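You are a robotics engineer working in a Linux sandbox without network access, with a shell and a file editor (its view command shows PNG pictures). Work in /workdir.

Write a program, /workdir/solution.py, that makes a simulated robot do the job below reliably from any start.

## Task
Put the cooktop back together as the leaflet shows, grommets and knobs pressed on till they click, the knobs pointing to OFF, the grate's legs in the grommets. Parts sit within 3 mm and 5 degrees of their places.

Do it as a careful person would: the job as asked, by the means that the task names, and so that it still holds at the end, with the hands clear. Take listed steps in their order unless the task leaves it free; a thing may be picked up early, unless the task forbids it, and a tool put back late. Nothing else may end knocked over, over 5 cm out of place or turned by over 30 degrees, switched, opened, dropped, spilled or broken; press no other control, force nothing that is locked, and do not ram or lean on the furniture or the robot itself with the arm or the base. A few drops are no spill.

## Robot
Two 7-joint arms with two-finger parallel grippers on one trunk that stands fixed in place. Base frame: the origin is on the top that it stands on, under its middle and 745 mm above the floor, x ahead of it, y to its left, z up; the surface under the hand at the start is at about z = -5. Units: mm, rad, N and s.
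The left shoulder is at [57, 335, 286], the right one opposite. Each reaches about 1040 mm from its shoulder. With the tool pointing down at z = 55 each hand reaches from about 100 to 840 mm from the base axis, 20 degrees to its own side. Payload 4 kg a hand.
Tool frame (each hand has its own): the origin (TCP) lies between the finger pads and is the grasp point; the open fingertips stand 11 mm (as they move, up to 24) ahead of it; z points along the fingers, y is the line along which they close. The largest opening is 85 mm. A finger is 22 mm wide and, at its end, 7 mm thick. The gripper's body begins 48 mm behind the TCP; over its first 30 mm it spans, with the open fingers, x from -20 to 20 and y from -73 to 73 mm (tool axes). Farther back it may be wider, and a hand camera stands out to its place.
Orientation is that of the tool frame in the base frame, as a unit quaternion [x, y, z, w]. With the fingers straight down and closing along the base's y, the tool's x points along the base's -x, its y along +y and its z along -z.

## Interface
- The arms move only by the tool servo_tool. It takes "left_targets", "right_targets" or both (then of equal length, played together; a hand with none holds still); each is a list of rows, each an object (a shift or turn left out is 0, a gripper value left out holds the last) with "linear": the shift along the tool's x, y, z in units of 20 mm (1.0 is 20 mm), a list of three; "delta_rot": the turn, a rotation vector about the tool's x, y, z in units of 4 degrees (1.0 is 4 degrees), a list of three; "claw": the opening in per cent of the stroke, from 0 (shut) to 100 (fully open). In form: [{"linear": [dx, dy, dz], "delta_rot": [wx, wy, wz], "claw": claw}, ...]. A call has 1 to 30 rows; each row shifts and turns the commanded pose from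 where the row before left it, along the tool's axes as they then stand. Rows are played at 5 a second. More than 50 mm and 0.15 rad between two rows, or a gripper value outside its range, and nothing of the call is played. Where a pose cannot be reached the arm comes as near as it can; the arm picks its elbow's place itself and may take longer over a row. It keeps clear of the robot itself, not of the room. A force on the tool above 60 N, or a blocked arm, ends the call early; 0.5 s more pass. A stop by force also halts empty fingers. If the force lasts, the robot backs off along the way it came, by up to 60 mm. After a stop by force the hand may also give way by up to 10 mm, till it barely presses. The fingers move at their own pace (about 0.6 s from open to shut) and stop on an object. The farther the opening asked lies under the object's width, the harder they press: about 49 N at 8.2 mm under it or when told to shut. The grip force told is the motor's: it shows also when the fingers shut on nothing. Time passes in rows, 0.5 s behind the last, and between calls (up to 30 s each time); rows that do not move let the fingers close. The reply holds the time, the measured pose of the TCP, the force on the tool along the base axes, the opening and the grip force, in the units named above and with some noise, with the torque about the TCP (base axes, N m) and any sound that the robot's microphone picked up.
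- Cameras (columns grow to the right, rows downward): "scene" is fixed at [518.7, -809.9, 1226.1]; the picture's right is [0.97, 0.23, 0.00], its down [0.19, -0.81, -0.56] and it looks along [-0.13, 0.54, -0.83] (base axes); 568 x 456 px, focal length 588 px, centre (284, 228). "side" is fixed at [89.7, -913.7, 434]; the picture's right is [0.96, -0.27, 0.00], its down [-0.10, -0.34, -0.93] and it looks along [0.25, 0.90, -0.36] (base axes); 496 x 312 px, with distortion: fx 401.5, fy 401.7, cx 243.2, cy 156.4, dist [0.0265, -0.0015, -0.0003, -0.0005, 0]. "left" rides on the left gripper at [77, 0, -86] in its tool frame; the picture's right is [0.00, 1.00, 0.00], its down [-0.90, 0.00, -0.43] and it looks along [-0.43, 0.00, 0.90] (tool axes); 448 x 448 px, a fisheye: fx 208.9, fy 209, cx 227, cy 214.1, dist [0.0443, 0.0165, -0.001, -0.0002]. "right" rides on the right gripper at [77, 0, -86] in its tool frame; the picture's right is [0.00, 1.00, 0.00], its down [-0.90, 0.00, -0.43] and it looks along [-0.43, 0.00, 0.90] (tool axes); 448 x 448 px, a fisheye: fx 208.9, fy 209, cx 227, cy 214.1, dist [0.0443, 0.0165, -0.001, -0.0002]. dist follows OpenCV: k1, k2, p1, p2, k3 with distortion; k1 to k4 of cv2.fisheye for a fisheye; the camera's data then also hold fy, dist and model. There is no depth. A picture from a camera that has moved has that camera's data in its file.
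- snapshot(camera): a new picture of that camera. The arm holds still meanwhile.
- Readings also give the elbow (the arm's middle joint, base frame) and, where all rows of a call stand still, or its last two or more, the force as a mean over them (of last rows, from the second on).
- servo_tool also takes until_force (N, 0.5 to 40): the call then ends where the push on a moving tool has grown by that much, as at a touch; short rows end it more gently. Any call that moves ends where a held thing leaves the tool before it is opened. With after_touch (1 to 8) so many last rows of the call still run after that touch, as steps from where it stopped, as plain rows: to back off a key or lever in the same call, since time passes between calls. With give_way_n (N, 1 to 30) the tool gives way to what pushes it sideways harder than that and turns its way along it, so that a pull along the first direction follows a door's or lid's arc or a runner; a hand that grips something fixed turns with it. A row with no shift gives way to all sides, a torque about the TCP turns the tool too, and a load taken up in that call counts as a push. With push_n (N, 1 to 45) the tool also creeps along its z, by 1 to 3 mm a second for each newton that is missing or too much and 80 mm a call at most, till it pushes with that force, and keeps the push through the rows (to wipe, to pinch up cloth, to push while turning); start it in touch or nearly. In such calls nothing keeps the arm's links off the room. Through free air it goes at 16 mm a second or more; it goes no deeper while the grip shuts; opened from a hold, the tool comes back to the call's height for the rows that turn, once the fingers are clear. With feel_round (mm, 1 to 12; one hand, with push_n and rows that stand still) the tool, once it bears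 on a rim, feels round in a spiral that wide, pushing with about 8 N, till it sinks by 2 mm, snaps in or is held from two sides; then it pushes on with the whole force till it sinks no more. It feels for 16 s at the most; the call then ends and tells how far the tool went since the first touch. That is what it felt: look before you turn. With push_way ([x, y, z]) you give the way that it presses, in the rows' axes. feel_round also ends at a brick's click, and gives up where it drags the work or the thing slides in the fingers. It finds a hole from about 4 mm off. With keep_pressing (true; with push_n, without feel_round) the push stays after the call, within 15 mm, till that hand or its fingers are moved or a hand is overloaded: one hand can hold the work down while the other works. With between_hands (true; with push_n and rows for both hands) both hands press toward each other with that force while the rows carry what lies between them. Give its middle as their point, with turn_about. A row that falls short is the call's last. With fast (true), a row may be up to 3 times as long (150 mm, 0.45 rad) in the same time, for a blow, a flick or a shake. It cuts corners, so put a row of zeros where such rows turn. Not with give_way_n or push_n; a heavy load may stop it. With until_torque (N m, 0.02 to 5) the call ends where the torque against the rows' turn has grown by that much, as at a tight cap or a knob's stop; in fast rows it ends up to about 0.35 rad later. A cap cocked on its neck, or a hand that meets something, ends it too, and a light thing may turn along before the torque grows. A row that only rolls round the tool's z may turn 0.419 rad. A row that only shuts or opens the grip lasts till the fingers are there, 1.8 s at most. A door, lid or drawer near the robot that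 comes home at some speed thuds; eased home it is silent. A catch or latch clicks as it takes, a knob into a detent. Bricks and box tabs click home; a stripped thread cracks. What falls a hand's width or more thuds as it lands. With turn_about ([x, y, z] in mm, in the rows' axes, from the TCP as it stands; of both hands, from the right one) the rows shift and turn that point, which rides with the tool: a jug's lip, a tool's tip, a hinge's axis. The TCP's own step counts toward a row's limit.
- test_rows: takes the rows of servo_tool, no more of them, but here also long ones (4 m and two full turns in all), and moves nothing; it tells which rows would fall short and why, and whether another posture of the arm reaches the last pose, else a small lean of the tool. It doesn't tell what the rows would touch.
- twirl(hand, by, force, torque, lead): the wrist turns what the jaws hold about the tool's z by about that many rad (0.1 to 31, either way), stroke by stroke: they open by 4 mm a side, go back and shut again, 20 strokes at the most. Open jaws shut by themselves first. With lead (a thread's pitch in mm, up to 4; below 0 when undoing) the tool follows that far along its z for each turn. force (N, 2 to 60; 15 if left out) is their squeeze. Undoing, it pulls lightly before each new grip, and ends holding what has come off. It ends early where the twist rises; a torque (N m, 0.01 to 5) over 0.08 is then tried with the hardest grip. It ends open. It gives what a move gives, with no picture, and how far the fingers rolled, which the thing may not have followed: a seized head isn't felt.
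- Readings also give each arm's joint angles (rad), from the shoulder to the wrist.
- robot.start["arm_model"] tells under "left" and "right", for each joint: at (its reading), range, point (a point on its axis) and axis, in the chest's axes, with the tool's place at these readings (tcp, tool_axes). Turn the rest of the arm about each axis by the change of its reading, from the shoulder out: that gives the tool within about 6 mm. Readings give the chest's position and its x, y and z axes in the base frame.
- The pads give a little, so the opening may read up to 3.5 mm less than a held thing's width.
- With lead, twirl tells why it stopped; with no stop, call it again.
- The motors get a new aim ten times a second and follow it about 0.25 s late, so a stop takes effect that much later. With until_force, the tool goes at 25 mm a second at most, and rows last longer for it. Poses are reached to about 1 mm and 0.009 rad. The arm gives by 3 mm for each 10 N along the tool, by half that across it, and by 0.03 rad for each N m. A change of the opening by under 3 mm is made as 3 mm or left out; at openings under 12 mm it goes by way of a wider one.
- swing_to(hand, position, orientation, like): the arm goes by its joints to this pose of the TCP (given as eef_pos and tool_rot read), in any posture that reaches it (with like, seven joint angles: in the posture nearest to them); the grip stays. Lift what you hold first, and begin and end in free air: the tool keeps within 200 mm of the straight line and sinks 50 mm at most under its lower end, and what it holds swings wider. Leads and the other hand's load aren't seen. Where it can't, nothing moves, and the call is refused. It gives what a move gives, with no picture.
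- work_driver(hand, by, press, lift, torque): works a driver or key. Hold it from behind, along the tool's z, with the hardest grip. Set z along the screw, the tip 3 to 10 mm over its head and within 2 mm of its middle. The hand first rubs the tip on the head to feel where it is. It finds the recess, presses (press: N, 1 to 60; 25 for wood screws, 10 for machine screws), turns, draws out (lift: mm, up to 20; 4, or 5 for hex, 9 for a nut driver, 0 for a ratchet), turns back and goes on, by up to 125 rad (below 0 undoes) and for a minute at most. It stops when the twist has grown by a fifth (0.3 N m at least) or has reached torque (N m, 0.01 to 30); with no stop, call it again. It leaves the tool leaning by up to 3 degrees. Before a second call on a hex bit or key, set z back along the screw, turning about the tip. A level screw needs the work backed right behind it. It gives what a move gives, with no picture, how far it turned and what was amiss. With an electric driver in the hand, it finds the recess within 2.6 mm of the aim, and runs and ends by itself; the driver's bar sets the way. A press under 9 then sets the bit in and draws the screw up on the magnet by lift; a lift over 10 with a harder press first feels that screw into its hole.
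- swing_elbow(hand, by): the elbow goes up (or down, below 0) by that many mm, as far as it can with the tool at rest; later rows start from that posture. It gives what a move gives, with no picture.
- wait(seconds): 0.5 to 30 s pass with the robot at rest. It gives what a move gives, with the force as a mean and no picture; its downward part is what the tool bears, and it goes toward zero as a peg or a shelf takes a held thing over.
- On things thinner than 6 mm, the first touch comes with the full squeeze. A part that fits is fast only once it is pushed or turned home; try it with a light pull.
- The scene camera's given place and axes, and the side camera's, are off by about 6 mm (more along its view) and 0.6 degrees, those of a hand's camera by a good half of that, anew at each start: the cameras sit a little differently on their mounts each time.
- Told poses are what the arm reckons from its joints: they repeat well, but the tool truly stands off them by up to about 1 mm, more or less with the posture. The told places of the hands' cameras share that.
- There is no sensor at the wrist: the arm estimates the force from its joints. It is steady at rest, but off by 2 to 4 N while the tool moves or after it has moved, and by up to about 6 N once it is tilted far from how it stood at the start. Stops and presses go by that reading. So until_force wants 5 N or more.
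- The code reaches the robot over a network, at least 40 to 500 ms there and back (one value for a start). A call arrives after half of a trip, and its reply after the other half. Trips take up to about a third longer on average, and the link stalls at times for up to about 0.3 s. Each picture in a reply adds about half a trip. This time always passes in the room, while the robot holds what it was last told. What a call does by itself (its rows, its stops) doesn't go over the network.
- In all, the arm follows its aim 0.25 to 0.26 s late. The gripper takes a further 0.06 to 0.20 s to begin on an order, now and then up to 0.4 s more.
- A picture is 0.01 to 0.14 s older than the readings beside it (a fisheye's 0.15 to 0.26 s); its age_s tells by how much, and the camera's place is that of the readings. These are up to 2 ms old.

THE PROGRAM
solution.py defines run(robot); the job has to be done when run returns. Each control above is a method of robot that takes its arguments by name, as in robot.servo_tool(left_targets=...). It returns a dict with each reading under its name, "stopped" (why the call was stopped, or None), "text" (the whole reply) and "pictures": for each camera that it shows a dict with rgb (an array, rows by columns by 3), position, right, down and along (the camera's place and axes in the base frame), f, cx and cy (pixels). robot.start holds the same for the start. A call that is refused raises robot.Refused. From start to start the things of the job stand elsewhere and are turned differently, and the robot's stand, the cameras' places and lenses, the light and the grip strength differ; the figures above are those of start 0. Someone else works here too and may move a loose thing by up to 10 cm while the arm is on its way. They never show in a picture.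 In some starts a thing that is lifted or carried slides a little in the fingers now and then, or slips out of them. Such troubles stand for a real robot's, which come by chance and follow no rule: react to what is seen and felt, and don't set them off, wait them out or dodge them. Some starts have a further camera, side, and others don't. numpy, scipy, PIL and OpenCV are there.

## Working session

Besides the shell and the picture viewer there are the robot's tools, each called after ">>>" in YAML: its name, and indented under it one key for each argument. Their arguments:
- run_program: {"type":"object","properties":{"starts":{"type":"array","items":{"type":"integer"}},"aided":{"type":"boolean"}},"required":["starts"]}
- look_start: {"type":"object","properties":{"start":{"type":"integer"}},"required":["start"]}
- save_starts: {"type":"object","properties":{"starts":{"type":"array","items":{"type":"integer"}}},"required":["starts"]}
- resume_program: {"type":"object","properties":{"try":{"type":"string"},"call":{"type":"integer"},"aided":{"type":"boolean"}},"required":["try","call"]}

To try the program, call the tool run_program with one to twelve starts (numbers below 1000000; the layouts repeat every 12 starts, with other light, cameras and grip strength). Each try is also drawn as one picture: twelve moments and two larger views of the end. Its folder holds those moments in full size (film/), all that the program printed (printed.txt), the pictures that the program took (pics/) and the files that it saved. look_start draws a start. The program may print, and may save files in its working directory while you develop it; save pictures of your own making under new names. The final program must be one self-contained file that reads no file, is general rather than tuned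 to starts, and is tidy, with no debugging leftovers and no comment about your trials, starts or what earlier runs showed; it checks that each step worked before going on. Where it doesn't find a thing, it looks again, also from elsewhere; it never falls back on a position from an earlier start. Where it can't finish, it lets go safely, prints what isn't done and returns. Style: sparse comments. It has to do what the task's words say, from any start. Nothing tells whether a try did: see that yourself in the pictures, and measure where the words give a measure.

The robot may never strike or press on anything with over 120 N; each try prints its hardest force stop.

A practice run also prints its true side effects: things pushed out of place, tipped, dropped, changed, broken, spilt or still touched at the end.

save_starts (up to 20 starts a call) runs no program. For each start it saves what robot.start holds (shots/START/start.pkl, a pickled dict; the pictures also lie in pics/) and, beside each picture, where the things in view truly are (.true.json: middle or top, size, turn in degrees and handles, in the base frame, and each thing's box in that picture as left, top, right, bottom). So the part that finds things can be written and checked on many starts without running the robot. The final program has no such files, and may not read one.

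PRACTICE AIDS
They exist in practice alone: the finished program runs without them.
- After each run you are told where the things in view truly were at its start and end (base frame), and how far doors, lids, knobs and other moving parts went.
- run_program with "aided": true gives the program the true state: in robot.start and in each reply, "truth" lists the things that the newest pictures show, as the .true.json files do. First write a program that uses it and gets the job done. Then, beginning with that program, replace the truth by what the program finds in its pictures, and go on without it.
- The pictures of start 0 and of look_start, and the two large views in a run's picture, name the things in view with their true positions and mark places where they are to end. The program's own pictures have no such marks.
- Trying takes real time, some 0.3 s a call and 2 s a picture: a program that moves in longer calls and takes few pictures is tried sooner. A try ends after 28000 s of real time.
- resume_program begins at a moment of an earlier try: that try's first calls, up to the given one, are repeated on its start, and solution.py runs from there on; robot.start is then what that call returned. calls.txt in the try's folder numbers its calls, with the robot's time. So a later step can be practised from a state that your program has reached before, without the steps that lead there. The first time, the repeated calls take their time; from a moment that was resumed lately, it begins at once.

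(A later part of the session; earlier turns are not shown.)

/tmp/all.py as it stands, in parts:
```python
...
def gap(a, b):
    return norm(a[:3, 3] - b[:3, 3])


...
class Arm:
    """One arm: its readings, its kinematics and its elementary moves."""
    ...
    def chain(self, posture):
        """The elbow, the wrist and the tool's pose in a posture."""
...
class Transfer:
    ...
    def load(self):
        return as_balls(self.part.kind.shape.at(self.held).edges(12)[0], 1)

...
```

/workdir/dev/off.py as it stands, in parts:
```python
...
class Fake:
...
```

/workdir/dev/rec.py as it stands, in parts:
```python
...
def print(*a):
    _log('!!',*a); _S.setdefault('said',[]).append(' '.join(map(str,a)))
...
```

```bash
cd /workdir/dev && python - <<'EOF'
from off import *
import os
G=[]
for i in sorted(map(int,os.listdir('/workdir/shots'))):
    s=pickle.load(open(f'/workdir/shots/{i}/start.pkl','rb'))
    for h in('left','right'):
        a=Arm(Fake(s),h);g=gap(a.chain(a.posture)[2],a.pose);G.append(g)
        if g>3 or a.pose[2,3]<200 or a.pose[0,3]>560: print(i,i%12,h,round(g,1),a.pose[:3,3],a.chain(a.posture)[2][:3,3]-a.pose[:3,3],a.posture,s[h+'_ft_force'])
print(np.percentile(G,[50,90,99]))
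EOF
```

```text
0 0 left 12.0 [477.8 260.4 316.9] [11.15  0.64 -4.37] [ 0.5   0.44 -1.01  1.48  0.38  1.43  2.62] [0.0, 0.0, 0.0]
0 0 right 8.2 [ 431.5 -158.9  321.4] [ 7.76  0.95 -2.31] [-0.07  0.31  0.69  1.51 -0.2   1.39 -2.51] [0.0, 0.0, 0.0]
1 1 left 7.6 [426.6 171.3 344.6] [ 7.32 -0.71 -1.76] [ 0.05  0.26 -0.6   1.48  0.15  1.44  2.59] [0.0, 0.0, 0.0]
1 1 right 12.9 [ 510.3 -301.3  252.3] [11.5  -0.47 -5.76] [-0.56  0.59  1.04  1.53 -0.52  1.31 -2.61] [0.0, 0.0, 0.0]
2 2 left 15.9 [433.7 328.2 290.8] [14.12  3.83 -6.16] [ 0.92  0.5  -1.37  1.69  0.5   1.37  2.61] [0.0, 0.0, 0.0]
3 3 left 10.8 [426.7 475.9 327. ] [-10.45  -0.97   2.4 ] [-0.32  0.26  0.92  1.58 -0.21  1.4  -2.52] [0.0, 0.0, 0.0]
4 4 left 8.1 [508.6 529.3 282.6] [-6.92 -1.51  3.96] [ 0.01  0.5   0.67  1.36 -0.31  1.38 -2.46] [0.0, 0.0, 0.0]
5 5 left 7.7 [421.  183.2 327.3] [ 7.33  0.09 -2.44] [ 0.1   0.25 -0.62  1.56  0.14  1.38  2.61] [0.0, 0.0, 0.0]
5 5 right 8.3 [ 430.7 -159.1  304.8] [ 7.61  1.64 -3.01] [-0.07  0.32  0.69  1.56 -0.21  1.33 -2.51] [0.0, 0.0, 0.0]
6 6 left 16.2 [485.7 243.5 281.6] [13.9  -2.11 -8.  ] [ 0.56  0.68 -1.36  1.52  0.67  1.48  2.32] [0.0, 0.0, 0.0]
6 6 right 3.5 [366.6 -84.9 339.3] [ 3.17  1.14 -0.99] [ 0.46  0.21  0.26  1.53 -0.06  1.41 -2.41] [0.0, 0.0, 0.0]
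7 7 left 9.8 [400.7 482.8 334.8] [-9.69 -0.13  1.44] [-0.26  0.18  0.83  1.62 -0.14  1.4  -2.55] [0.0, 0.0, 0.0]
8 8 left 10.7 [516.6 168.4 246.4] [ 8.63 -2.28 -5.82] [ 0.16  0.61 -0.86  1.43  0.46  1.31  2.42] [0.0, 0.0, 0.0]
8 8 right 7.3 [ 433.9 -151.7  259.8] [ 6.64  1.74 -2.35] [-0.01  0.36  0.62  1.65 -0.22  1.2  -2.48] [0.0, 0.0, 0.0]
9 9 left 14.7 [471.1 448.7 345.7] [-13.46  -1.59   5.59] [-0.51  0.45  1.25  1.43 -0.43  1.56 -2.42] [0.0, 0.0, 0.0]
9 9 right 5.0 [452.  -83.5 270.3] [ 4.39  0.93 -2.21] [ 0.28  0.43  0.42  1.46 -0.18  1.28 -2.42] [0.0, 0.0, 0.0]
10 10 left 17.3 [429.8 333.3 281. ] [-4.43 15.09 -7.31] [-2.09 -0.59  1.56  1.78  0.6   1.4   2.5 ] [0.0, 0.0, 0.0]
10 10 right 9.5 [ 441.7 -128.7  298.5] [ 8.84  2.17 -2.89] [-0.02  0.4   0.74  1.5  -0.27  1.35 -2.4 ] [0.0, 0.0, 0.0]
11 11 left 7.2 [531.6 112.7 152. ] [ 5.55 -1.08 -4.42] [-0.1   0.71 -0.56  1.46  0.41  1.08  2.39] [0.0, 0.0, 0.0]
11 11 right 7.9 [ 554.3 -508.8  167.2] [-5.57  1.24  5.47] [ 0.04  0.7  -0.67  1.45  0.45  1.16  2.44] [0.0, 0.0, 0.0]
12 0 left 8.5 [436.  144.5 299.9] [ 7.96 -1.62 -2.43] [ 0.03  0.35 -0.68  1.53  0.23  1.33  2.47] [0.0, 0.0, 0.0]
12 0 right 9.9 [ 429.2 -165.1  282.7] [ 9.36  1.02 -3.  ] [-0.17  0.36  0.81  1.62 -0.27  1.28 -2.46] [0.0, 0.0, 0.0]
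13 1 left 8.3 [497.1 219.7 252.3] [ 7.49 -0.15 -3.64] [ 0.22  0.48 -0.7   1.54  0.32  1.24  2.6 ] [0.0, 0.0, 0.0]
13 1 right 13.9 [ 479.9 -255.3  314.9] [12.61  0.55 -5.79] [-0.55  0.53  1.2   1.47 -0.49  1.47 -2.5 ] [0.0, 0.0, 0.0]
17 5 left 6.6 [445.5 114.3 256.2] [ 5.99 -1.09 -2.44] [-0.13  0.42 -0.55  1.57  0.23  1.22  2.42] [0.0, 0.0, 0.0]
17 5 right 14.3 [ 464.1 -282.1  356.6] [13.23 -0.47 -5.32] [-0.67  0.47  1.25  1.42 -0.44  1.57 -2.59] [0.0, 0.0, 0.0]
20 8 left 7.7 [441.2 127.6 256.4] [ 7.19 -1.62 -2.36] [-0.07  0.4  -0.59  1.59  0.24  1.22  2.43] [0.0, 0.0, 0.0]
20 8 right 15.4 [ 478.5 -258.3  303.1] [13.5   1.55 -7.22] [-0.61  0.62  1.35  1.5  -0.61  1.5  -2.39] [0.0, 0.0, 0.0]
23 11 left 16.2 [465.5 280.6 297.2] [-0.03 13.52 -8.97] [-2.36 -0.82  1.42  1.62  0.81  1.65  2.21] [0.0, 0.0, 0.0]
23 11 right 7.6 [ 445.6 -113.5  315.2] [ 7.03  1.82 -2.32] [ 0.11  0.38  0.6   1.42 -0.22  1.4  -2.43] [0.0, 0.0, 0.0]
29 5 left 5.9 [438.3 140.7 352. ] [ 5.55  0.02 -1.93] [-0.1   0.3  -0.51  1.39  0.15  1.48  2.54] [0.0, 0.0, 0.0]
29 5 right 10.3 [ 487.6 -239.9  267.5] [ 9.13 -0.56 -4.72] [-0.36  0.47  0.86  1.55 -0.37  1.29 -2.59] [0.0, 0.0, 0.0]
33 9 left 2.0 [456.6 -53.6 125.2] [ 1.31  1.44 -0.25] [-0.75  0.74 -0.02  1.38  0.02  1.03  2.36] [0.0, 0.0, 0.0]
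33 9 right 2.7 [ 418.8 -611.1  184.4] [-2.11 -0.03  1.63] [-0.52  0.47 -0.22  1.67  0.12  1.01  2.37] [0.0, 0.0, 0.0]
35 11 left 15.1 [444.1 313.3 348.8] [-1.38 12.14 -8.85] [-2.24 -0.77  1.3   1.56  0.75  1.77  2.28] [0.0, 0.0, 0.0]
35 11 right 5.1 [ 361.7 -103.4  345.1] [ 4.9   0.78 -0.99] [ 0.34  0.18  0.36  1.55 -0.07  1.42 -2.43] [0.0, 0.0, 0.0]
47 11 left 5.6 [534.3  98.2 148.9] [ 4.02 -1.18 -3.74] [-0.19  0.71 -0.45  1.44  0.33  1.07  2.43] [0.0, 0.0, 0.0]
47 11 right 12.3 [ 513.5 -359.7  139.7] [-10.1   -0.6    6.96] [ 0.56  0.7  -1.    1.76  0.67  1.07  2.46] [0.0, 0.0, 0.0]
59 11 left 7.3 [467.7 277.5 273.8] [ 6.82  1.61 -2.19] [ 0.32  0.34 -0.6   1.62  0.2   1.24  2.82] [0.0, 0.0, 0.0]
59 11 right 9.1 [ 431.4 -159.7  271.4] [ 8.38  1.17 -3.24] [-0.1   0.36  0.72  1.64 -0.25  1.24 -2.47] [0.0, 0.0, 0.0]
71 11 left 15.0 [412.  205.3 335.6] [14.16 -0.79 -4.87] [ 0.58  0.41 -1.34  1.58  0.41  1.47  2.36] [0.0, 0.0, 0.0]
71 11 right 10.1 [ 509.  -190.   250.1] [ 8.69  0.83 -5.15] [-0.21  0.57  0.84  1.47 -0.43  1.29 -2.47] [0.0, 0.0, 0.0]
83 11 left 9.9 [545.5 361.7 280.1] [-8.82  0.75  4.44] [-0.43  0.52  0.83  1.39 -0.38  1.39 -2.74] [0.0, 0.0, 0.0]
83 11 right 8.7 [ 438.9 -137.6  292.2] [ 7.84  2.   -3.18] [-0.04  0.38  0.72  1.53 -0.26  1.32 -2.42] [0.0, 0.0, 0.0]
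93 9 left 0.9 [457.  -50.7 119.9] [0.54 0.63 0.3 ] [-0.75  0.74 -0.02  1.39  0.02  1.01  2.37] [0.0, 0.0, 0.0]
93 9 right 7.4 [ 527.5 -536.4  120. ] [-5.76  0.53  4.66] [-0.09  0.7  -0.55  1.56  0.41  0.99  2.38] [0.0, 0.0, 0.0]
95 11 left 4.9 [400.3 226.6 313.6] [ 4.83  0.72 -0.59] [ 0.03  0.14 -0.37  1.7   0.05  1.31  2.79] [0.0, 0.0, 0.0]
95 11 right 3.3 [367.7 -77.7 322. ] [ 3.07  0.7  -0.99] [ 0.47  0.23  0.27  1.56 -0.07  1.36 -2.39] [0.0, 0.0, 0.0]
107 11 left 3.5 [458.   38.4 143.5] [ 3.01  0.08 -1.75] [-0.46  0.62 -0.26  1.58  0.18  0.97  2.36] [0.0, 0.0, 0.0]
107 11 right 8.4 [ 564.6 -498.   135.6] [-5.68  2.16  5.78] [ 0.06  0.75 -0.68  1.47  0.51  1.1   2.42] [0.0, 0.0, 0.0]
1211 11 left 13.6 [469.4 273.3 353.3] [12.62  0.61 -4.97] [ 0.6   0.45 -1.17  1.41  0.41  1.55  2.61] [0.0, 0.0, 0.0]
1211 11 right 4.0 [366.5 -85.2 334.2] [ 3.34  1.86 -1.15] [ 0.43  0.21  0.3   1.54 -0.06  1.4  -2.4 ] [0.0, 0.0, 0.0]
2000 8 left 8.1 [439.7 134.7 282.9] [ 7.16 -1.51 -3.39] [-0.04  0.37 -0.62  1.55  0.22  1.29  2.46] [0.0, 0.0, 0.0]
2000 8 right 10.5 [ 490.2 -235.5  262. ] [ 9.3  -0.32 -4.94] [-0.36  0.49  0.88  1.55 -0.39  1.28 -2.57] [0.0, 0.0, 0.0]
2001 9 left 11.3 [492.3 387.5 266. ] [-10.39   1.16   4.38] [-0.52  0.45  0.97  1.6  -0.38  1.3  -2.63] [0.0, 0.0, 0.0]
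2002 10 left 18.3 [460.3 289.  267.9] [15.17 -3.43 -9.65] [ 0.74  0.83 -1.64  1.65  0.83  1.56  2.2 ] [0.0, 0.0, 0.0]
2002 10 right 4.2 [364.8 -91.8 357.4] [ 4.15  0.5  -0.69] [ 0.42  0.19  0.3   1.49 -0.06  1.47 -2.42] [0.0, 0.0, 0.0]
2003 11 left 12.9 [481.4 337.2 262.3] [-11.4    3.45   5.06] [-0.7   0.44  1.06  1.66 -0.39  1.28 -2.71] [0.0, 0.0, 0.0]
2003 11 right 7.1 [ 434.9 -149.4  268.8] [ 6.35  1.77 -2.59] [-0.01  0.36  0.63  1.62 -0.22  1.23 -2.48] [0.0, 0.0, 0.0]
2004 0 left 13.2 [496.7 222.5 315.5] [11.5  -1.54 -6.2 ] [ 0.41  0.56 -1.12  1.39  0.5   1.49  2.46] [0.0, 0.0, 0.0]
2004 0 right 8.6 [ 424.4 -176.4  334.1] [ 8.13  0.87 -2.71] [-0.14  0.28  0.71  1.52 -0.18  1.41 -2.56] [0.0, 0.0, 0.0]
2005 1 left 7.9 [439.3 137.7 258.5] [ 7.32 -1.33 -2.67] [-0.01  0.4  -0.65  1.61  0.25  1.22  2.43] [0.0, 0.0, 0.0]
2005 1 right 8.4 [ 430.7 -161.7  312.2] [ 8.03  1.32 -2.17] [-0.08  0.31  0.69  1.54 -0.2   1.36 -2.52] [0.0, 0.0, 0.0]
2006 2 left 18.5 [443.3 314.1 344.4] [16.8  -0.51 -7.68] [ 0.86  0.67 -1.66  1.52  0.67  1.66  2.4 ] [0.0, 0.0, 0.0]
2007 3 left 7.4 [429.2 510.3 262.2] [-7.05 -0.51  2.11] [ 0.02  0.31  0.58  1.68 -0.18  1.21 -2.49] [0.0, 0.0, 0.0]
2008 4 left 7.6 [438.8 559.7 326.9] [-6.84 -2.49  2.1 ] [ 0.14  0.35  0.59  1.42 -0.19  1.44 -2.41] [0.0, 0.0, 0.0]
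2009 5 left 9.0 [437.5 141.5 268. ] [ 8.55 -1.88 -2.27] [ 0.03  0.39 -0.7   1.6   0.26  1.24  2.43] [0.0, 0.0, 0.0]
2009 5 right 10.1 [ 428.6 -166.3  307. ] [ 9.57  1.23 -2.83] [-0.18  0.34  0.81  1.56 -0.25  1.35 -2.48] [0.0, 0.0, 0.0]
2010 6 left 12.1 [451.  303.  275.1] [11.09  2.57 -4.22] [ 0.65  0.4  -1.01  1.67  0.35  1.27  2.72] [0.0, 0.0, 0.0]
2010 6 right 4.9 [449.2 -98.6 317.6] [ 4.52  0.79 -1.63] [ 0.27  0.38  0.4   1.39 -0.15  1.41 -2.48] [0.0, 0.0, 0.0]
2011 7 left 8.0 [465.2 489.8 272.8] [-7.34 -0.26  3.2 ] [-0.08  0.37  0.65  1.58 -0.23  1.27 -2.54] [0.0, 0.0, 0.0]
2012 8 left 8.8 [415.1 197.4 264.5] [ 8.61 -0.47 -1.95] [ 0.19  0.28 -0.69  1.74  0.2   1.19  2.58] [0.0, 0.0, 0.0]
2012 8 right 13.4 [ 489.8 -234.6  309. ] [12.01  0.28 -5.83] [-0.45  0.53  1.1   1.44 -0.47  1.46 -2.49] [0.0, 0.0, 0.0]
2013 9 left 17.7 [507.3 363.2 298.9] [14.77 -1.32 -9.69] [ 0.81  0.84 -1.59  1.43  0.85  1.68  2.47] [0.0, 0.0, 0.0]
2014 10 left 15.7 [421.7 344.4 356.1] [-3.88 13.54 -7.04] [-2.02 -0.58  1.4   1.6   0.57  1.63  2.53] [0.0, 0.0, 0.0]
2014 10 right 6.5 [450.6 -94.6 257.9] [ 5.96  0.66 -2.55] [ 0.2   0.44  0.52  1.51 -0.23  1.24 -2.4 ] [0.0, 0.0, 0.0]
2015 11 left 17.9 [459.1 290.8 312.6] [15.73 -2.57 -8.09] [ 0.75  0.73 -1.62  1.55  0.73  1.62  2.3 ] [0.0, 0.0, 0.0]
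2015 11 right 6.4 [ 446.  -110.7  328.4] [ 5.97  1.67 -1.68] [ 0.16  0.37  0.53  1.38 -0.18  1.44 -2.46] [0.0, 0.0, 0.0]
2016 0 left 9.4 [429.6 164.4 255.1] [ 8.52 -0.96 -3.8 ] [ 0.12  0.37 -0.73  1.68  0.27  1.19  2.46] [0.0, 0.0, 0.0]
2016 0 right 8.9 [ 432.2 -157.   301.2] [ 8.26  1.55 -2.83] [-0.07  0.33  0.68  1.56 -0.21  1.33 -2.5 ] [0.0, 0.0, 0.0]
2017 1 left 10.3 [493.7 228.1 275.2] [ 9.41  0.1  -4.13] [ 0.32  0.48 -0.85  1.51  0.37  1.32  2.57] [0.0, 0.0, 0.0]
2017 1 right 13.0 [ 489.5 -237.3  325. ] [11.31  0.81 -6.32] [-0.45  0.52  1.11  1.4  -0.47  1.5  -2.51] [0.0, 0.0, 0.0]
2020 4 left 7.8 [451.3 585.8 333.6] [-6.85 -2.17  2.96] [ 0.2   0.41  0.61  1.32 -0.23  1.49 -2.36] [0.0, 0.0, 0.0]
2021 5 left 8.4 [439.1 136.1 322.3] [ 7.85 -1.53 -2.49] [ 0.01  0.36 -0.68  1.46  0.23  1.41  2.46] [0.0, 0.0, 0.0]
2021 5 right 12.8 [ 410.7 -206.8  335.4] [12.43 -0.27 -2.97] [-0.47  0.29  1.05  1.58 -0.25  1.42 -2.54] [0.0, 0.0, 0.0]
2022 6 left 10.2 [479.6 254.6 279.6] [ 9.28  0.4  -4.2 ] [ 0.42  0.44 -0.89  1.56  0.35  1.31  2.63] [0.0, 0.0, 0.0]
2022 6 right 10.0 [ 429.3 -163.6  290.9] [ 9.43  0.99 -3.09] [-0.15  0.35  0.79  1.6  -0.26  1.3  -2.47] [0.0, 0.0, 0.0]
2023 7 left 7.7 [472.6 529.7 328.2] [-6.95 -1.43  3.03] [ 0.04  0.39  0.63  1.37 -0.23  1.46 -2.48] [0.0, 0.0, 0.0]
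2024 8 left 7.0 [429.5 165.8 318.1] [ 6.67 -0.25 -2.15] [ 0.03  0.29 -0.59  1.54  0.16  1.37  2.56] [0.0, 0.0, 0.0]
2024 8 right 10.0 [ 485.6 -242.7  258.6] [ 8.83 -0.1  -4.72] [-0.38  0.48  0.88  1.58 -0.38  1.26 -2.58] [0.0, 0.0, 0.0]
2025 9 left 16.9 [446.6 309.9 295.5] [15.23  0.74 -7.36] [ 0.84  0.62 -1.5   1.64  0.63  1.48  2.43] [0.0, 0.0, 0.0]
2025 9 right 5.0 [454.5 -69.4 283.6] [ 4.47  1.41 -1.87] [ 0.31  0.45  0.42  1.4  -0.18  1.33 -2.4 ] [0.0, 0.0, 0.0]
2026 10 left 14.6 [502.  375.5 280.2] [-12.86   0.95   6.95] [-0.66  0.57  1.27  1.55 -0.55  1.43 -2.5 ] [0.0, 0.0, 0.0]
2026 10 right 4.8 [452.6 -82.2 339.9] [ 4.5   1.01 -1.36] [ 0.33  0.39  0.37  1.29 -0.14  1.49 -2.46] [0.0, 0.0, 0.0]
2027 11 left 16.9 [445.9 310.7 297.3] [15.3   2.18 -6.76] [ 0.84  0.57 -1.43  1.63  0.57  1.44  2.5 ] [0.0, 0.0, 0.0]
2027 11 right 9.3 [ 432.7 -155.8  331.9] [ 8.73  1.75 -2.59] [-0.09  0.32  0.73  1.48 -0.22  1.42 -2.49] [0.0, 0.0, 0.0]
2028 0 left 11.7 [421.3 184.9 300.1] [11.07 -0.72 -3.77] [ 0.36  0.36 -1.02  1.62  0.31  1.33  2.44] [0.0, 0.0, 0.0]
2028 0 right 10.6 [ 494.5 -225.3  298.9] [ 9.92 -0.09 -3.79] [-0.31  0.47  0.85  1.44 -0.35  1.39 -2.58] [0.0, 0.0, 0.0]
2029 1 left 8.0 [437.6 140.8 302. ] [ 7.38 -1.1  -2.8 ] [-0.01  0.35 -0.64  1.52  0.21  1.34  2.48] [0.0, 0.0, 0.0]
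2029 1 right 11.7 [ 424.3 -176.7  331.4] [11.24  0.53 -3.07] [-0.29  0.33  0.94  1.52 -0.27  1.42 -2.47] [0.0, 0.0, 0.0]
2030 2 left 12.2 [496.2 394.  348. ] [-11.23   0.2    4.71] [-0.51  0.41  1.03  1.38 -0.35  1.54 -2.65] [0.0, 0.0, 0.0]
2030 2 right 5.0 [455.3 -61.7 268.5] [ 4.74  1.05 -1.38] [ 0.35  0.46  0.38  1.42 -0.17  1.29 -2.4 ] [0.0, 0.0, 0.0]
2031 3 left 5.3 [456.2 598.1 259. ] [-4.57 -1.47  2.35] [ 0.31  0.46  0.44  1.46 -0.2   1.27 -2.37] [0.0, 0.0, 0.0]
2032 4 left 10.0 [406.9 476.7 332.3] [-9.89 -0.84  1.47] [-0.25  0.19  0.8   1.62 -0.14  1.39 -2.57] [0.0, 0.0, 0.0]
2033 5 left 8.1 [428.8 167.  323.4] [ 7.84 -0.5  -1.82] [ 0.07  0.29 -0.64  1.53  0.17  1.38  2.55] [0.0, 0.0, 0.0]
2033 5 right 10.1 [ 486.  -243.7  278.7] [ 9.28 -0.38 -4.07] [-0.36  0.45  0.84  1.53 -0.34  1.31 -2.62] [0.0, 0.0, 0.0]
2034 6 left 12.6 [471.  271.7 279.6] [11.48  0.98 -5.08] [ 0.55  0.46 -1.02  1.59  0.4   1.31  2.62] [0.0, 0.0, 0.0]
2034 6 right 5.4 [ 356.6 -118.7  363.6] [ 5.25  1.13 -0.2 ] [ 0.29  0.14  0.39  1.53 -0.05  1.48 -2.46] [0.0, 0.0, 0.0]
2035 7 left 7.8 [427.9 530.4 294.5] [-7.34 -1.27  2.33] [ 0.05  0.3   0.61  1.58 -0.18  1.31 -2.46] [0.0, 0.0, 0.0]
2036 8 left 8.2 [431.5 157.7 326.1] [ 7.85 -1.4  -1.97] [ 0.07  0.31 -0.68  1.5   0.2   1.4   2.52] [0.0, 0.0, 0.0]
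2036 8 right 16.2 [ 472.8 -267.8  291.9] [14.16  1.05 -7.73] [-0.66  0.66  1.42  1.55 -0.66  1.49 -2.36] [0.0, 0.0, 0.0]
2037 9 left 8.3 [445.6 409.1 346.6] [-7.93  1.42  1.92] [-0.31  0.21  0.66  1.53 -0.13  1.45 -2.79] [0.0, 0.0, 0.0]
2038 10 left 6.1 [470.2 272.8 276.9] [ 5.54  1.11 -2.29] [ 0.25  0.33 -0.52  1.61  0.17  1.25  2.84] [0.0, 0.0, 0.0]
2038 10 right 13.6 [536.3 -86.5 256. ] [ 8.65  6.22 -8.46] [-0.04  0.83  1.15  1.2  -0.74  1.53 -2.16] [0.0, 0.0, 0.0]
2039 11 left 5.8 [478.6 258.  266.2] [ 5.35  1.21 -1.79] [ 0.18  0.36 -0.48  1.6   0.17  1.23  2.81] [0.0, 0.0, 0.0]
2039 11 right 7.6 [ 436.4 -144.1  346.3] [ 7.13  1.7  -1.98] [ 0.01  0.32  0.63  1.41 -0.19  1.47 -2.5 ] [0.0, 0.0, 0.0]
2040 0 left 10.1 [486.1 242.7 277.4] [ 9.27  0.77 -3.99] [ 0.36  0.45 -0.84  1.54  0.34  1.31  2.62] [0.0, 0.0, 0.0]
2040 0 right 9.1 [ 431.3 -158.9  303.6] [ 8.5   1.2  -3.13] [-0.13  0.35  0.78  1.56 -0.25  1.34 -2.47] [0.0, 0.0, 0.0]
2041 1 left 8.8 [425.4 175.4 256.4] [ 8.33  0.05 -2.81] [ 0.13  0.34 -0.7   1.71  0.24  1.18  2.5 ] [0.0, 0.0, 0.0]
2041 1 right 14.4 [ 478.7 -256.6  278.9] [12.53  0.96 -6.96] [-0.57  0.58  1.23  1.56 -0.55  1.39 -2.44] [0.0, 0.0, 0.0]
2042 2 left 13.0 [466.6 384.1 358.1] [-12.37   2.4    3.26] [-0.6   0.32  1.04  1.45 -0.27  1.52 -2.71] [0.0, 0.0, 0.0]
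2043 3 left 7.4 [397.9 513.  350.8] [-7.18 -1.07  1.59] [ 0.01  0.18  0.6   1.54 -0.1   1.45 -2.52] [0.0, 0.0, 0.0]
2044 4 left 12.8 [423.  463.7 272.5] [-12.42   0.53   3.15] [-0.41  0.31  1.02  1.74 -0.27  1.24 -2.47] [0.0, 0.0, 0.0]
2045 5 left 9.3 [438.4 138.3 295.9] [ 8.59 -1.32 -3.43] [ 0.07  0.39 -0.77  1.53  0.27  1.34  2.41] [0.0, 0.0, 0.0]
2045 5 right 10.7 [ 488.1 -239.1  256.6] [ 9.66  0.17 -4.57] [-0.37  0.49  0.88  1.57 -0.39  1.26 -2.57] [0.0, 0.0, 0.0]
2046 6 left 13.1 [476.2 260.9 305.8] [12.   -0.14 -5.34] [ 0.55  0.5  -1.12  1.5   0.45  1.42  2.55] [0.0, 0.0, 0.0]
2046 6 right 8.5 [ 436.9 -143.7  343.8] [ 7.97  1.21 -2.58] [-0.03  0.33  0.69  1.42 -0.21  1.47 -2.48] [0.0, 0.0, 0.0]
2047 7 left 11.0 [435.8 472.  281.9] [-10.42  -0.55   3.42] [-0.3   0.32  0.89  1.67 -0.26  1.28 -2.5 ] [0.0, 0.0, 0.0]
2048 8 left 7.0 [427.  170.7 312.5] [ 6.67 -1.18 -1.65] [ 0.06  0.28 -0.61  1.57  0.16  1.35  2.57] [0.0, 0.0, 0.0]
2048 8 right 14.6 [ 476.7 -261.2  322.5] [13.56  0.4  -5.49] [-0.6   0.56  1.3   1.46 -0.55  1.52 -2.46] [0.0, 0.0, 0.0]
2049 9 left 16.8 [467.9 371.  299. ] [-3.44 13.71 -8.99] [-2.14 -0.8   1.44  1.61  0.79  1.63  2.45] [0.0, 0.0, 0.0]
2050 10 left 12.8 [483.2 341.6 266.8] [-11.74   2.25   4.56] [-0.69  0.44  1.05  1.64 -0.39  1.29 -2.71] [0.0, 0.0, 0.0]
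2050 10 right 7.0 [ 445.6 -113.   270.2] [ 6.2   1.37 -2.86] [ 0.11  0.41  0.58  1.53 -0.23  1.27 -2.41] [0.0, 0.0, 0.0]
2051 11 left 14.0 [485.2 244.1 266.3] [12.28 -0.86 -6.61] [ 0.52  0.61 -1.2   1.56  0.57  1.37  2.41] [0.0, 0.0, 0.0]
2051 11 right 8.5 [ 433.1 -154.9  296.9] [ 7.9   1.12 -2.9 ] [-0.06  0.34  0.69  1.57 -0.22  1.32 -2.49] [0.0, 0.0, 0.0]
2052 0 left 7.9 [432.5 156.7 331.3] [ 7.29 -0.61 -2.96] [ 0.07  0.31 -0.69  1.48  0.2   1.42  2.51] [0.0, 0.0, 0.0]
2052 0 right 11.4 [ 415.6 -197.6  262.9] [10.76  0.74 -3.56] [-0.37  0.36  0.97  1.74 -0.32  1.21 -2.46] [0.0, 0.0, 0.0]
2053 1 left 10.1 [437.9 141.6 276.2] [ 8.93 -2.08 -4.11] [ 0.12  0.42 -0.84  1.58  0.32  1.28  2.37] [0.0, 0.0, 0.0]
2053 1 right 8.3 [ 427.9 -169.8  322.7] [ 7.88  0.43 -2.47] [-0.11  0.29  0.7   1.54 -0.19  1.38 -2.54] [0.0, 0.0, 0.0]
2054 2 left 8.8 [529.  425.  256.2] [-7.95  0.57  3.82] [-0.23  0.49  0.68  1.47 -0.31  1.29 -2.66] [0.0, 0.0, 0.0]
2054 2 right 5.7 [ 448.5 -101.4  313.8] [ 5.3   1.6  -1.33] [ 0.23  0.38  0.46  1.4  -0.17  1.4  -2.46] [0.0, 0.0, 0.0]
2055 3 left 8.4 [475.3 583.4 283.6] [-7.16 -2.53  3.55] [ 0.14  0.49  0.67  1.38 -0.3   1.38 -2.33] [0.0, 0.0, 0.0]
2056 4 left 7.0 [385.7 540.7 300.3] [-6.88 -0.61  1.08] [ 0.18  0.21  0.5   1.66 -0.11  1.29 -2.44] [0.0, 0.0, 0.0]
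2057 5 left 8.3 [433.3 152.2 347.5] [ 7.84 -1.85 -1.94] [ 0.07  0.32 -0.71  1.43  0.2   1.47  2.5 ] [0.0, 0.0, 0.0]
2057 5 right 11.4 [ 422.1 -182.7  310.7] [10.92  0.95 -3.19] [-0.31  0.34  0.95  1.59 -0.28  1.36 -2.47] [0.0, 0.0, 0.0]
2058 6 left 15.0 [476.7 261.  348. ] [13.48 -1.27 -6.56] [ 0.59  0.55 -1.3   1.39  0.52  1.59  2.48] [0.0, 0.0, 0.0]
2058 6 right 9.2 [ 432.1 -157.8  269.2] [ 8.48  0.76 -3.43] [-0.09  0.36  0.72  1.64 -0.25  1.23 -2.46] [0.0, 0.0, 0.0]
2059 7 left 4.8 [406.8 633.  337.2] [-4.29 -1.4   1.7 ] [ 0.47  0.36  0.38  1.33 -0.13  1.47 -2.3 ] [0.0, 0.0, 0.0]
2060 8 left 8.7 [440.5 132.  280.3] [ 7.92 -2.38 -2.69] [-0.    0.39 -0.69  1.55  0.26  1.29  2.42] [0.0, 0.0, 0.0]
2060 8 right 12.7 [ 407.5 -212.6  341.4] [12.29  0.01 -3.22] [-0.5   0.27  1.06  1.58 -0.24  1.43 -2.56] [0.0, 0.0, 0.0]
2061 9 left 12.4 [460.6 365.8 270.9] [-11.51   2.56   3.97] [-0.67  0.38  1.06  1.7  -0.35  1.27 -2.67] [0.0, 0.0, 0.0]
2062 10 left 14.4 [485.4 389.7 247.7] [-12.98   0.36   6.12] [-0.63  0.54  1.2   1.67 -0.52  1.3  -2.48] [0.0, 0.0, 0.0]
2062 10 right 8.3 [ 440.9 -130.2  294.3] [ 7.47  2.38 -2.83] [ 0.01  0.38  0.68  1.51 -0.24  1.33 -2.43] [0.0, 0.0, 0.0]
2063 11 left 15.7 [467.5 277.6 296.3] [-0.17 12.84 -9.  ] [-2.38 -0.84  1.4   1.62  0.83  1.67  2.19] [0.0, 0.0, 0.0]
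2063 11 right 6.1 [449.3 -98.1 303. ] [ 5.33  1.63 -2.57] [ 0.19  0.41  0.53  1.42 -0.2   1.37 -2.42] [0.0, 0.0, 0.0]
2064 0 left 16.7 [409.3 209.5 340.7] [15.6  -0.33 -6.03] [ 0.63  0.46 -1.44  1.57  0.46  1.51  2.32] [0.0, 0.0, 0.0]
2064 0 right 11.4 [ 425.3 -174.6  339. ] [10.75  0.57 -3.62] [-0.26  0.33  0.92  1.5  -0.26  1.45 -2.48] [0.0, 0.0, 0.0]
2065 1 left 14.6 [417.  193.  322.1] [13.69 -0.45 -5.05] [ 0.5   0.42 -1.26  1.58  0.41  1.44  2.35] [0.0, 0.0, 0.0]
2065 1 right 8.8 [ 416.3 -196.6  350.7] [ 8.6  -0.52 -1.91] [-0.21  0.23  0.72  1.52 -0.15  1.45 -2.62] [0.0, 0.0, 0.0]
2066 2 left 17.9 [437.5 322.7 325.2] [16.39  0.88 -7.14] [ 0.91  0.65 -1.63  1.59  0.65  1.59  2.42] [0.0, 0.0, 0.0]
2067 3 left 6.8 [503.7 594.9 256.6] [-5.39 -2.52  3.23] [ 0.22  0.56  0.56  1.32 -0.3   1.34 -2.37] [0.0, 0.0, 0.0]
2068 4 left 7.4 [473.4 557.6 284.4] [-6.47 -2.01  3.03] [ 0.13  0.44  0.58  1.43 -0.24  1.35 -2.42] [0.0, 0.0, 0.0]
2069 5 left 7.2 [443.4 122.  261.6] [ 6.6  -1.38 -2.51] [-0.07  0.41 -0.61  1.57  0.25  1.24  2.42] [0.0, 0.0, 0.0]
2069 5 right 17.2 [ 462.8 -285.2  283.2] [15.11  1.5  -7.99] [-0.73  0.7   1.5   1.61 -0.7   1.5  -2.33] [0.0, 0.0, 0.0]
2070 6 left 7.0 [414.7 198.4 354.7] [ 6.82 -0.09 -1.43] [ 0.08  0.2  -0.53  1.52  0.1   1.46  2.68] [0.0, 0.0, 0.0]
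2070 6 right 6.8 [ 448.1 -101.6  273.5] [ 6.14  1.04 -2.64] [ 0.2   0.41  0.49  1.5  -0.2   1.28 -2.43] [0.0, 0.0, 0.0]
2071 7 left 6.3 [409.  429.3 308.9] [-6.22  0.4   0.91] [-0.16  0.15  0.52  1.71 -0.07  1.31 -2.77] [0.0, 0.0, 0.0]
2072 8 left 8.0 [427.2 168.3 258.1] [ 7.38 -0.46 -3.01] [ 0.09  0.35 -0.67  1.69  0.23  1.19  2.5 ] [0.0, 0.0, 0.0]
2072 8 right 13.9 [ 484.9 -247.5  289.4] [12.38  0.48 -6.26] [-0.52  0.56  1.16  1.51 -0.52  1.41 -2.47] [0.0, 0.0, 0.0]
2073 9 left 17.4 [449.6 304.5 311.5] [15.43  0.09 -7.97] [ 0.82  0.64 -1.54  1.59  0.64  1.54  2.41] [0.0, 0.0, 0.0]
2074 10 left 8.7 [557.1 447.9 261.3] [-7.1  -0.52  5.09] [-0.16  0.57  0.69  1.33 -0.36  1.36 -2.62] [0.0, 0.0, 0.0]
2074 10 right 3.2 [369.7 -71.7 340.9] [ 3.08  0.78 -0.48] [ 0.49  0.23  0.27  1.49 -0.06  1.42 -2.38] [0.0, 0.0, 0.0]
2075 11 left 8.8 [531.5 379.5 299.2] [-7.75  1.52  3.79] [-0.33  0.45  0.7   1.39 -0.29  1.4  -2.78] [0.0, 0.0, 0.0]
2075 11 right 8.3 [ 437.5 -140.   304.2] [ 7.56  1.27 -3.21] [-0.01  0.36  0.68  1.51 -0.23  1.35 -2.46] [0.0, 0.0, 0.0]
2076 0 left 5.5 [422.7 181.1 329.9] [ 5.33  0.22 -1.48] [-0.02  0.23 -0.47  1.55  0.1   1.39  2.65] [0.0, 0.0, 0.0]
2076 0 right 11.7 [ 425.5 -175.   326.9] [11.14  0.97 -3.28] [-0.28  0.34  0.94  1.53 -0.27  1.41 -2.46] [0.0, 0.0, 0.0]
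500001 9 left 9.0 [467.1 408.  250.8] [-8.46  0.4   3.09] [-0.33  0.35  0.71  1.7  -0.24  1.19 -2.7 ] [0.0, 0.0, 0.0]
500002 10 left 11.7 [471.6 270.4 268.2] [10.98  1.01 -3.96] [ 0.5   0.45 -0.95  1.61  0.38  1.27  2.63] [0.0, 0.0, 0.0]
500003 11 left 17.7 [403.4 221.5 322.1] [16.13 -2.59 -6.93] [ 0.68  0.59 -1.62  1.64  0.59  1.54  2.17] [0.0, 0.0, 0.0]
500003 11 right 6.4 [ 440.2 -135.3  253.5] [ 5.95  1.41 -2.01] [ 0.13  0.38  0.48  1.62 -0.18  1.19 -2.49] [0.0, 0.0, 0.0]
500004 0 left 12.2 [427.7 169.8 329.9] [11.61 -0.99 -3.72] [ 0.3   0.37 -1.01  1.51  0.32  1.43  2.42] [0.0, 0.0, 0.0]
500004 0 right 10.4 [ 494.5 -224.1  285.8] [ 9.61  0.2  -4.  ] [-0.32  0.48  0.86  1.47 -0.37  1.35 -2.57] [0.0, 0.0, 0.0]
500005 1 left 6.0 [426.9 170.9 320.4] [ 5.89 -0.51 -1.21] [-0.04  0.26 -0.48  1.55  0.12  1.36  2.61] [0.0, 0.0, 0.0]
500005 1 right 9.1 [ 430.  -163.3  351.2] [ 8.6   0.87 -2.86] [-0.13  0.3   0.76  1.44 -0.21  1.48 -2.52] [0.0, 0.0, 0.0]
500006 2 left 8.3 [452.4 423.5 312.9] [-8.12  0.82  1.63] [-0.25  0.26  0.64  1.59 -0.15  1.35 -2.74] [0.0, 0.0, 0.0]
500006 2 right 3.6 [368.  -76.8 345.1] [ 3.33  0.84 -0.97] [ 0.48  0.22  0.26  1.49 -0.06  1.44 -2.4 ] [0.0, 0.0, 0.0]
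500007 3 left 11.2 [400.1 483.  342.5] [-11.    -0.82   1.95] [-0.3   0.18  0.88  1.6  -0.14  1.42 -2.54] [0.0, 0.0, 0.0]
500008 4 left 9.0 [435.8 451.5 328.9] [-8.61  0.06  2.54] [-0.26  0.23  0.74  1.57 -0.16  1.4  -2.64] [0.0, 0.0, 0.0]
500009 5 left 8.3 [432.5 156.9 261.5] [ 7.71 -0.77 -2.88] [ 0.07  0.37 -0.69  1.65  0.25  1.21  2.46] [0.0, 0.0, 0.0]
500009 5 right 14.6 [ 491.1 -232.9  258.1] [12.56  1.72 -7.15] [-0.48  0.65  1.21  1.55 -0.61  1.38 -2.36] [0.0, 0.0, 0.0]
500010 6 left 15.5 [397.5 229.9 362.7] [14.93  1.81 -3.93] [ 0.71  0.31 -1.32  1.55  0.3   1.51  2.52] [0.0, 0.0, 0.0]
500010 6 right 8.8 [ 430.8 -158.8  299.2] [ 8.32  0.97 -2.85] [-0.07  0.33  0.69  1.57 -0.21  1.32 -2.5 ] [0.0, 0.0, 0.0]
500011 7 left 11.4 [445.1 459.8 314.8] [-10.86  -0.87   3.2 ] [-0.38  0.32  0.97  1.58 -0.27  1.38 -2.52] [0.0, 0.0, 0.0]
500012 8 left 4.6 [359.6 111.  361.1] [ 4.38 -0.65 -1.29] [-0.33  0.16 -0.36  1.52  0.06  1.47  2.45] [0.0, 0.0, 0.0]
500012 8 right 8.8 [ 431.8 -157.5  305.5] [ 8.42  0.78 -2.37] [-0.07  0.33  0.68  1.55 -0.21  1.34 -2.5 ] [0.0, 0.0, 0.0]
999995 11 left 15.5 [514.8 357.9 292.6] [-13.8    0.97   6.92] [-0.68  0.59  1.27  1.48 -0.56  1.48 -2.55] [0.0, 0.0, 0.0]
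999995 11 right 3.9 [363.5 -98.4 346.9] [ 3.59  1.38 -0.68] [ 0.41  0.18  0.3   1.54 -0.05  1.43 -2.43] [0.0, 0.0, 0.0]
999999 3 left 5.5 [420.7 583.1 321.1] [-5.27 -0.65  1.6 ] [ 0.34  0.32  0.39  1.44 -0.12  1.4  -2.41] [0.0, 0.0, 0.0]
[ 8.33 15.   17.89]
```

```bash
cd /workdir && wc -l solution.py && head -60 solution.py && grep -n "open(\|pickle\|truth" solution.py | head; cat build.sh
```

```text
1778 solution.py
"""Reassembles a two-burner gas cooktop with two arms. Units: mm, rad, N."""
import heapq
import itertools
from collections import Counter
from dataclasses import dataclass

import cv2
import numpy as np
from numpy.linalg import inv, norm
from scipy.spatial.transform import Rotation

PI = np.pi
DEG = PI / 180
X, Y, Z = np.eye(3)


# ---------------------------------------------------------------- geometry

def unit(v):
    return v / (norm(v, axis=-1, keepdims=True) + 1e-12)


def frame(place=(0, 0, 0), turn=(0, 0, 0)):
    pose = np.eye(4)
    pose[:3, :3] = cv2.Rodrigues(np.array(turn, float))[0]
    pose[:3, 3] = place
    return pose


def frame_from(place, y, z):
    pose = frame(place)
    pose[:3, :3] = np.column_stack([np.cross(y, z), y, z])
    return pose


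def apply(pose, points):
    return np.asarray(points, float) @ pose[:3, :3].T + pose[:3, 3]


def turn_of(pose):
    return Rotation.from_matrix(pose[:3, :3]).as_rotvec()


def tilt_of(pose):
    return np.arccos(np.clip(pose[2, 2], -1, 1))


def raised(pose, by):
    return frame(by * Z) @ pose


def gap(a, b):
    return norm(a[:3, 3] - b[:3, 3])


def circle(count):
    return np.arange(count) * 2 * PI / count


def pointing_down(place, yaw, lean=0.0):
#!/bin/sh
# build.sh [final]
cd /workdir
if [ "$1" = final ]; then cat src/*.py | grep -v '  # dev$' > solution.py; else cat src/*.py $2 dev/rec.py > solution.py; fi
python -m py_compile solution.py && wc -l solution.py
```

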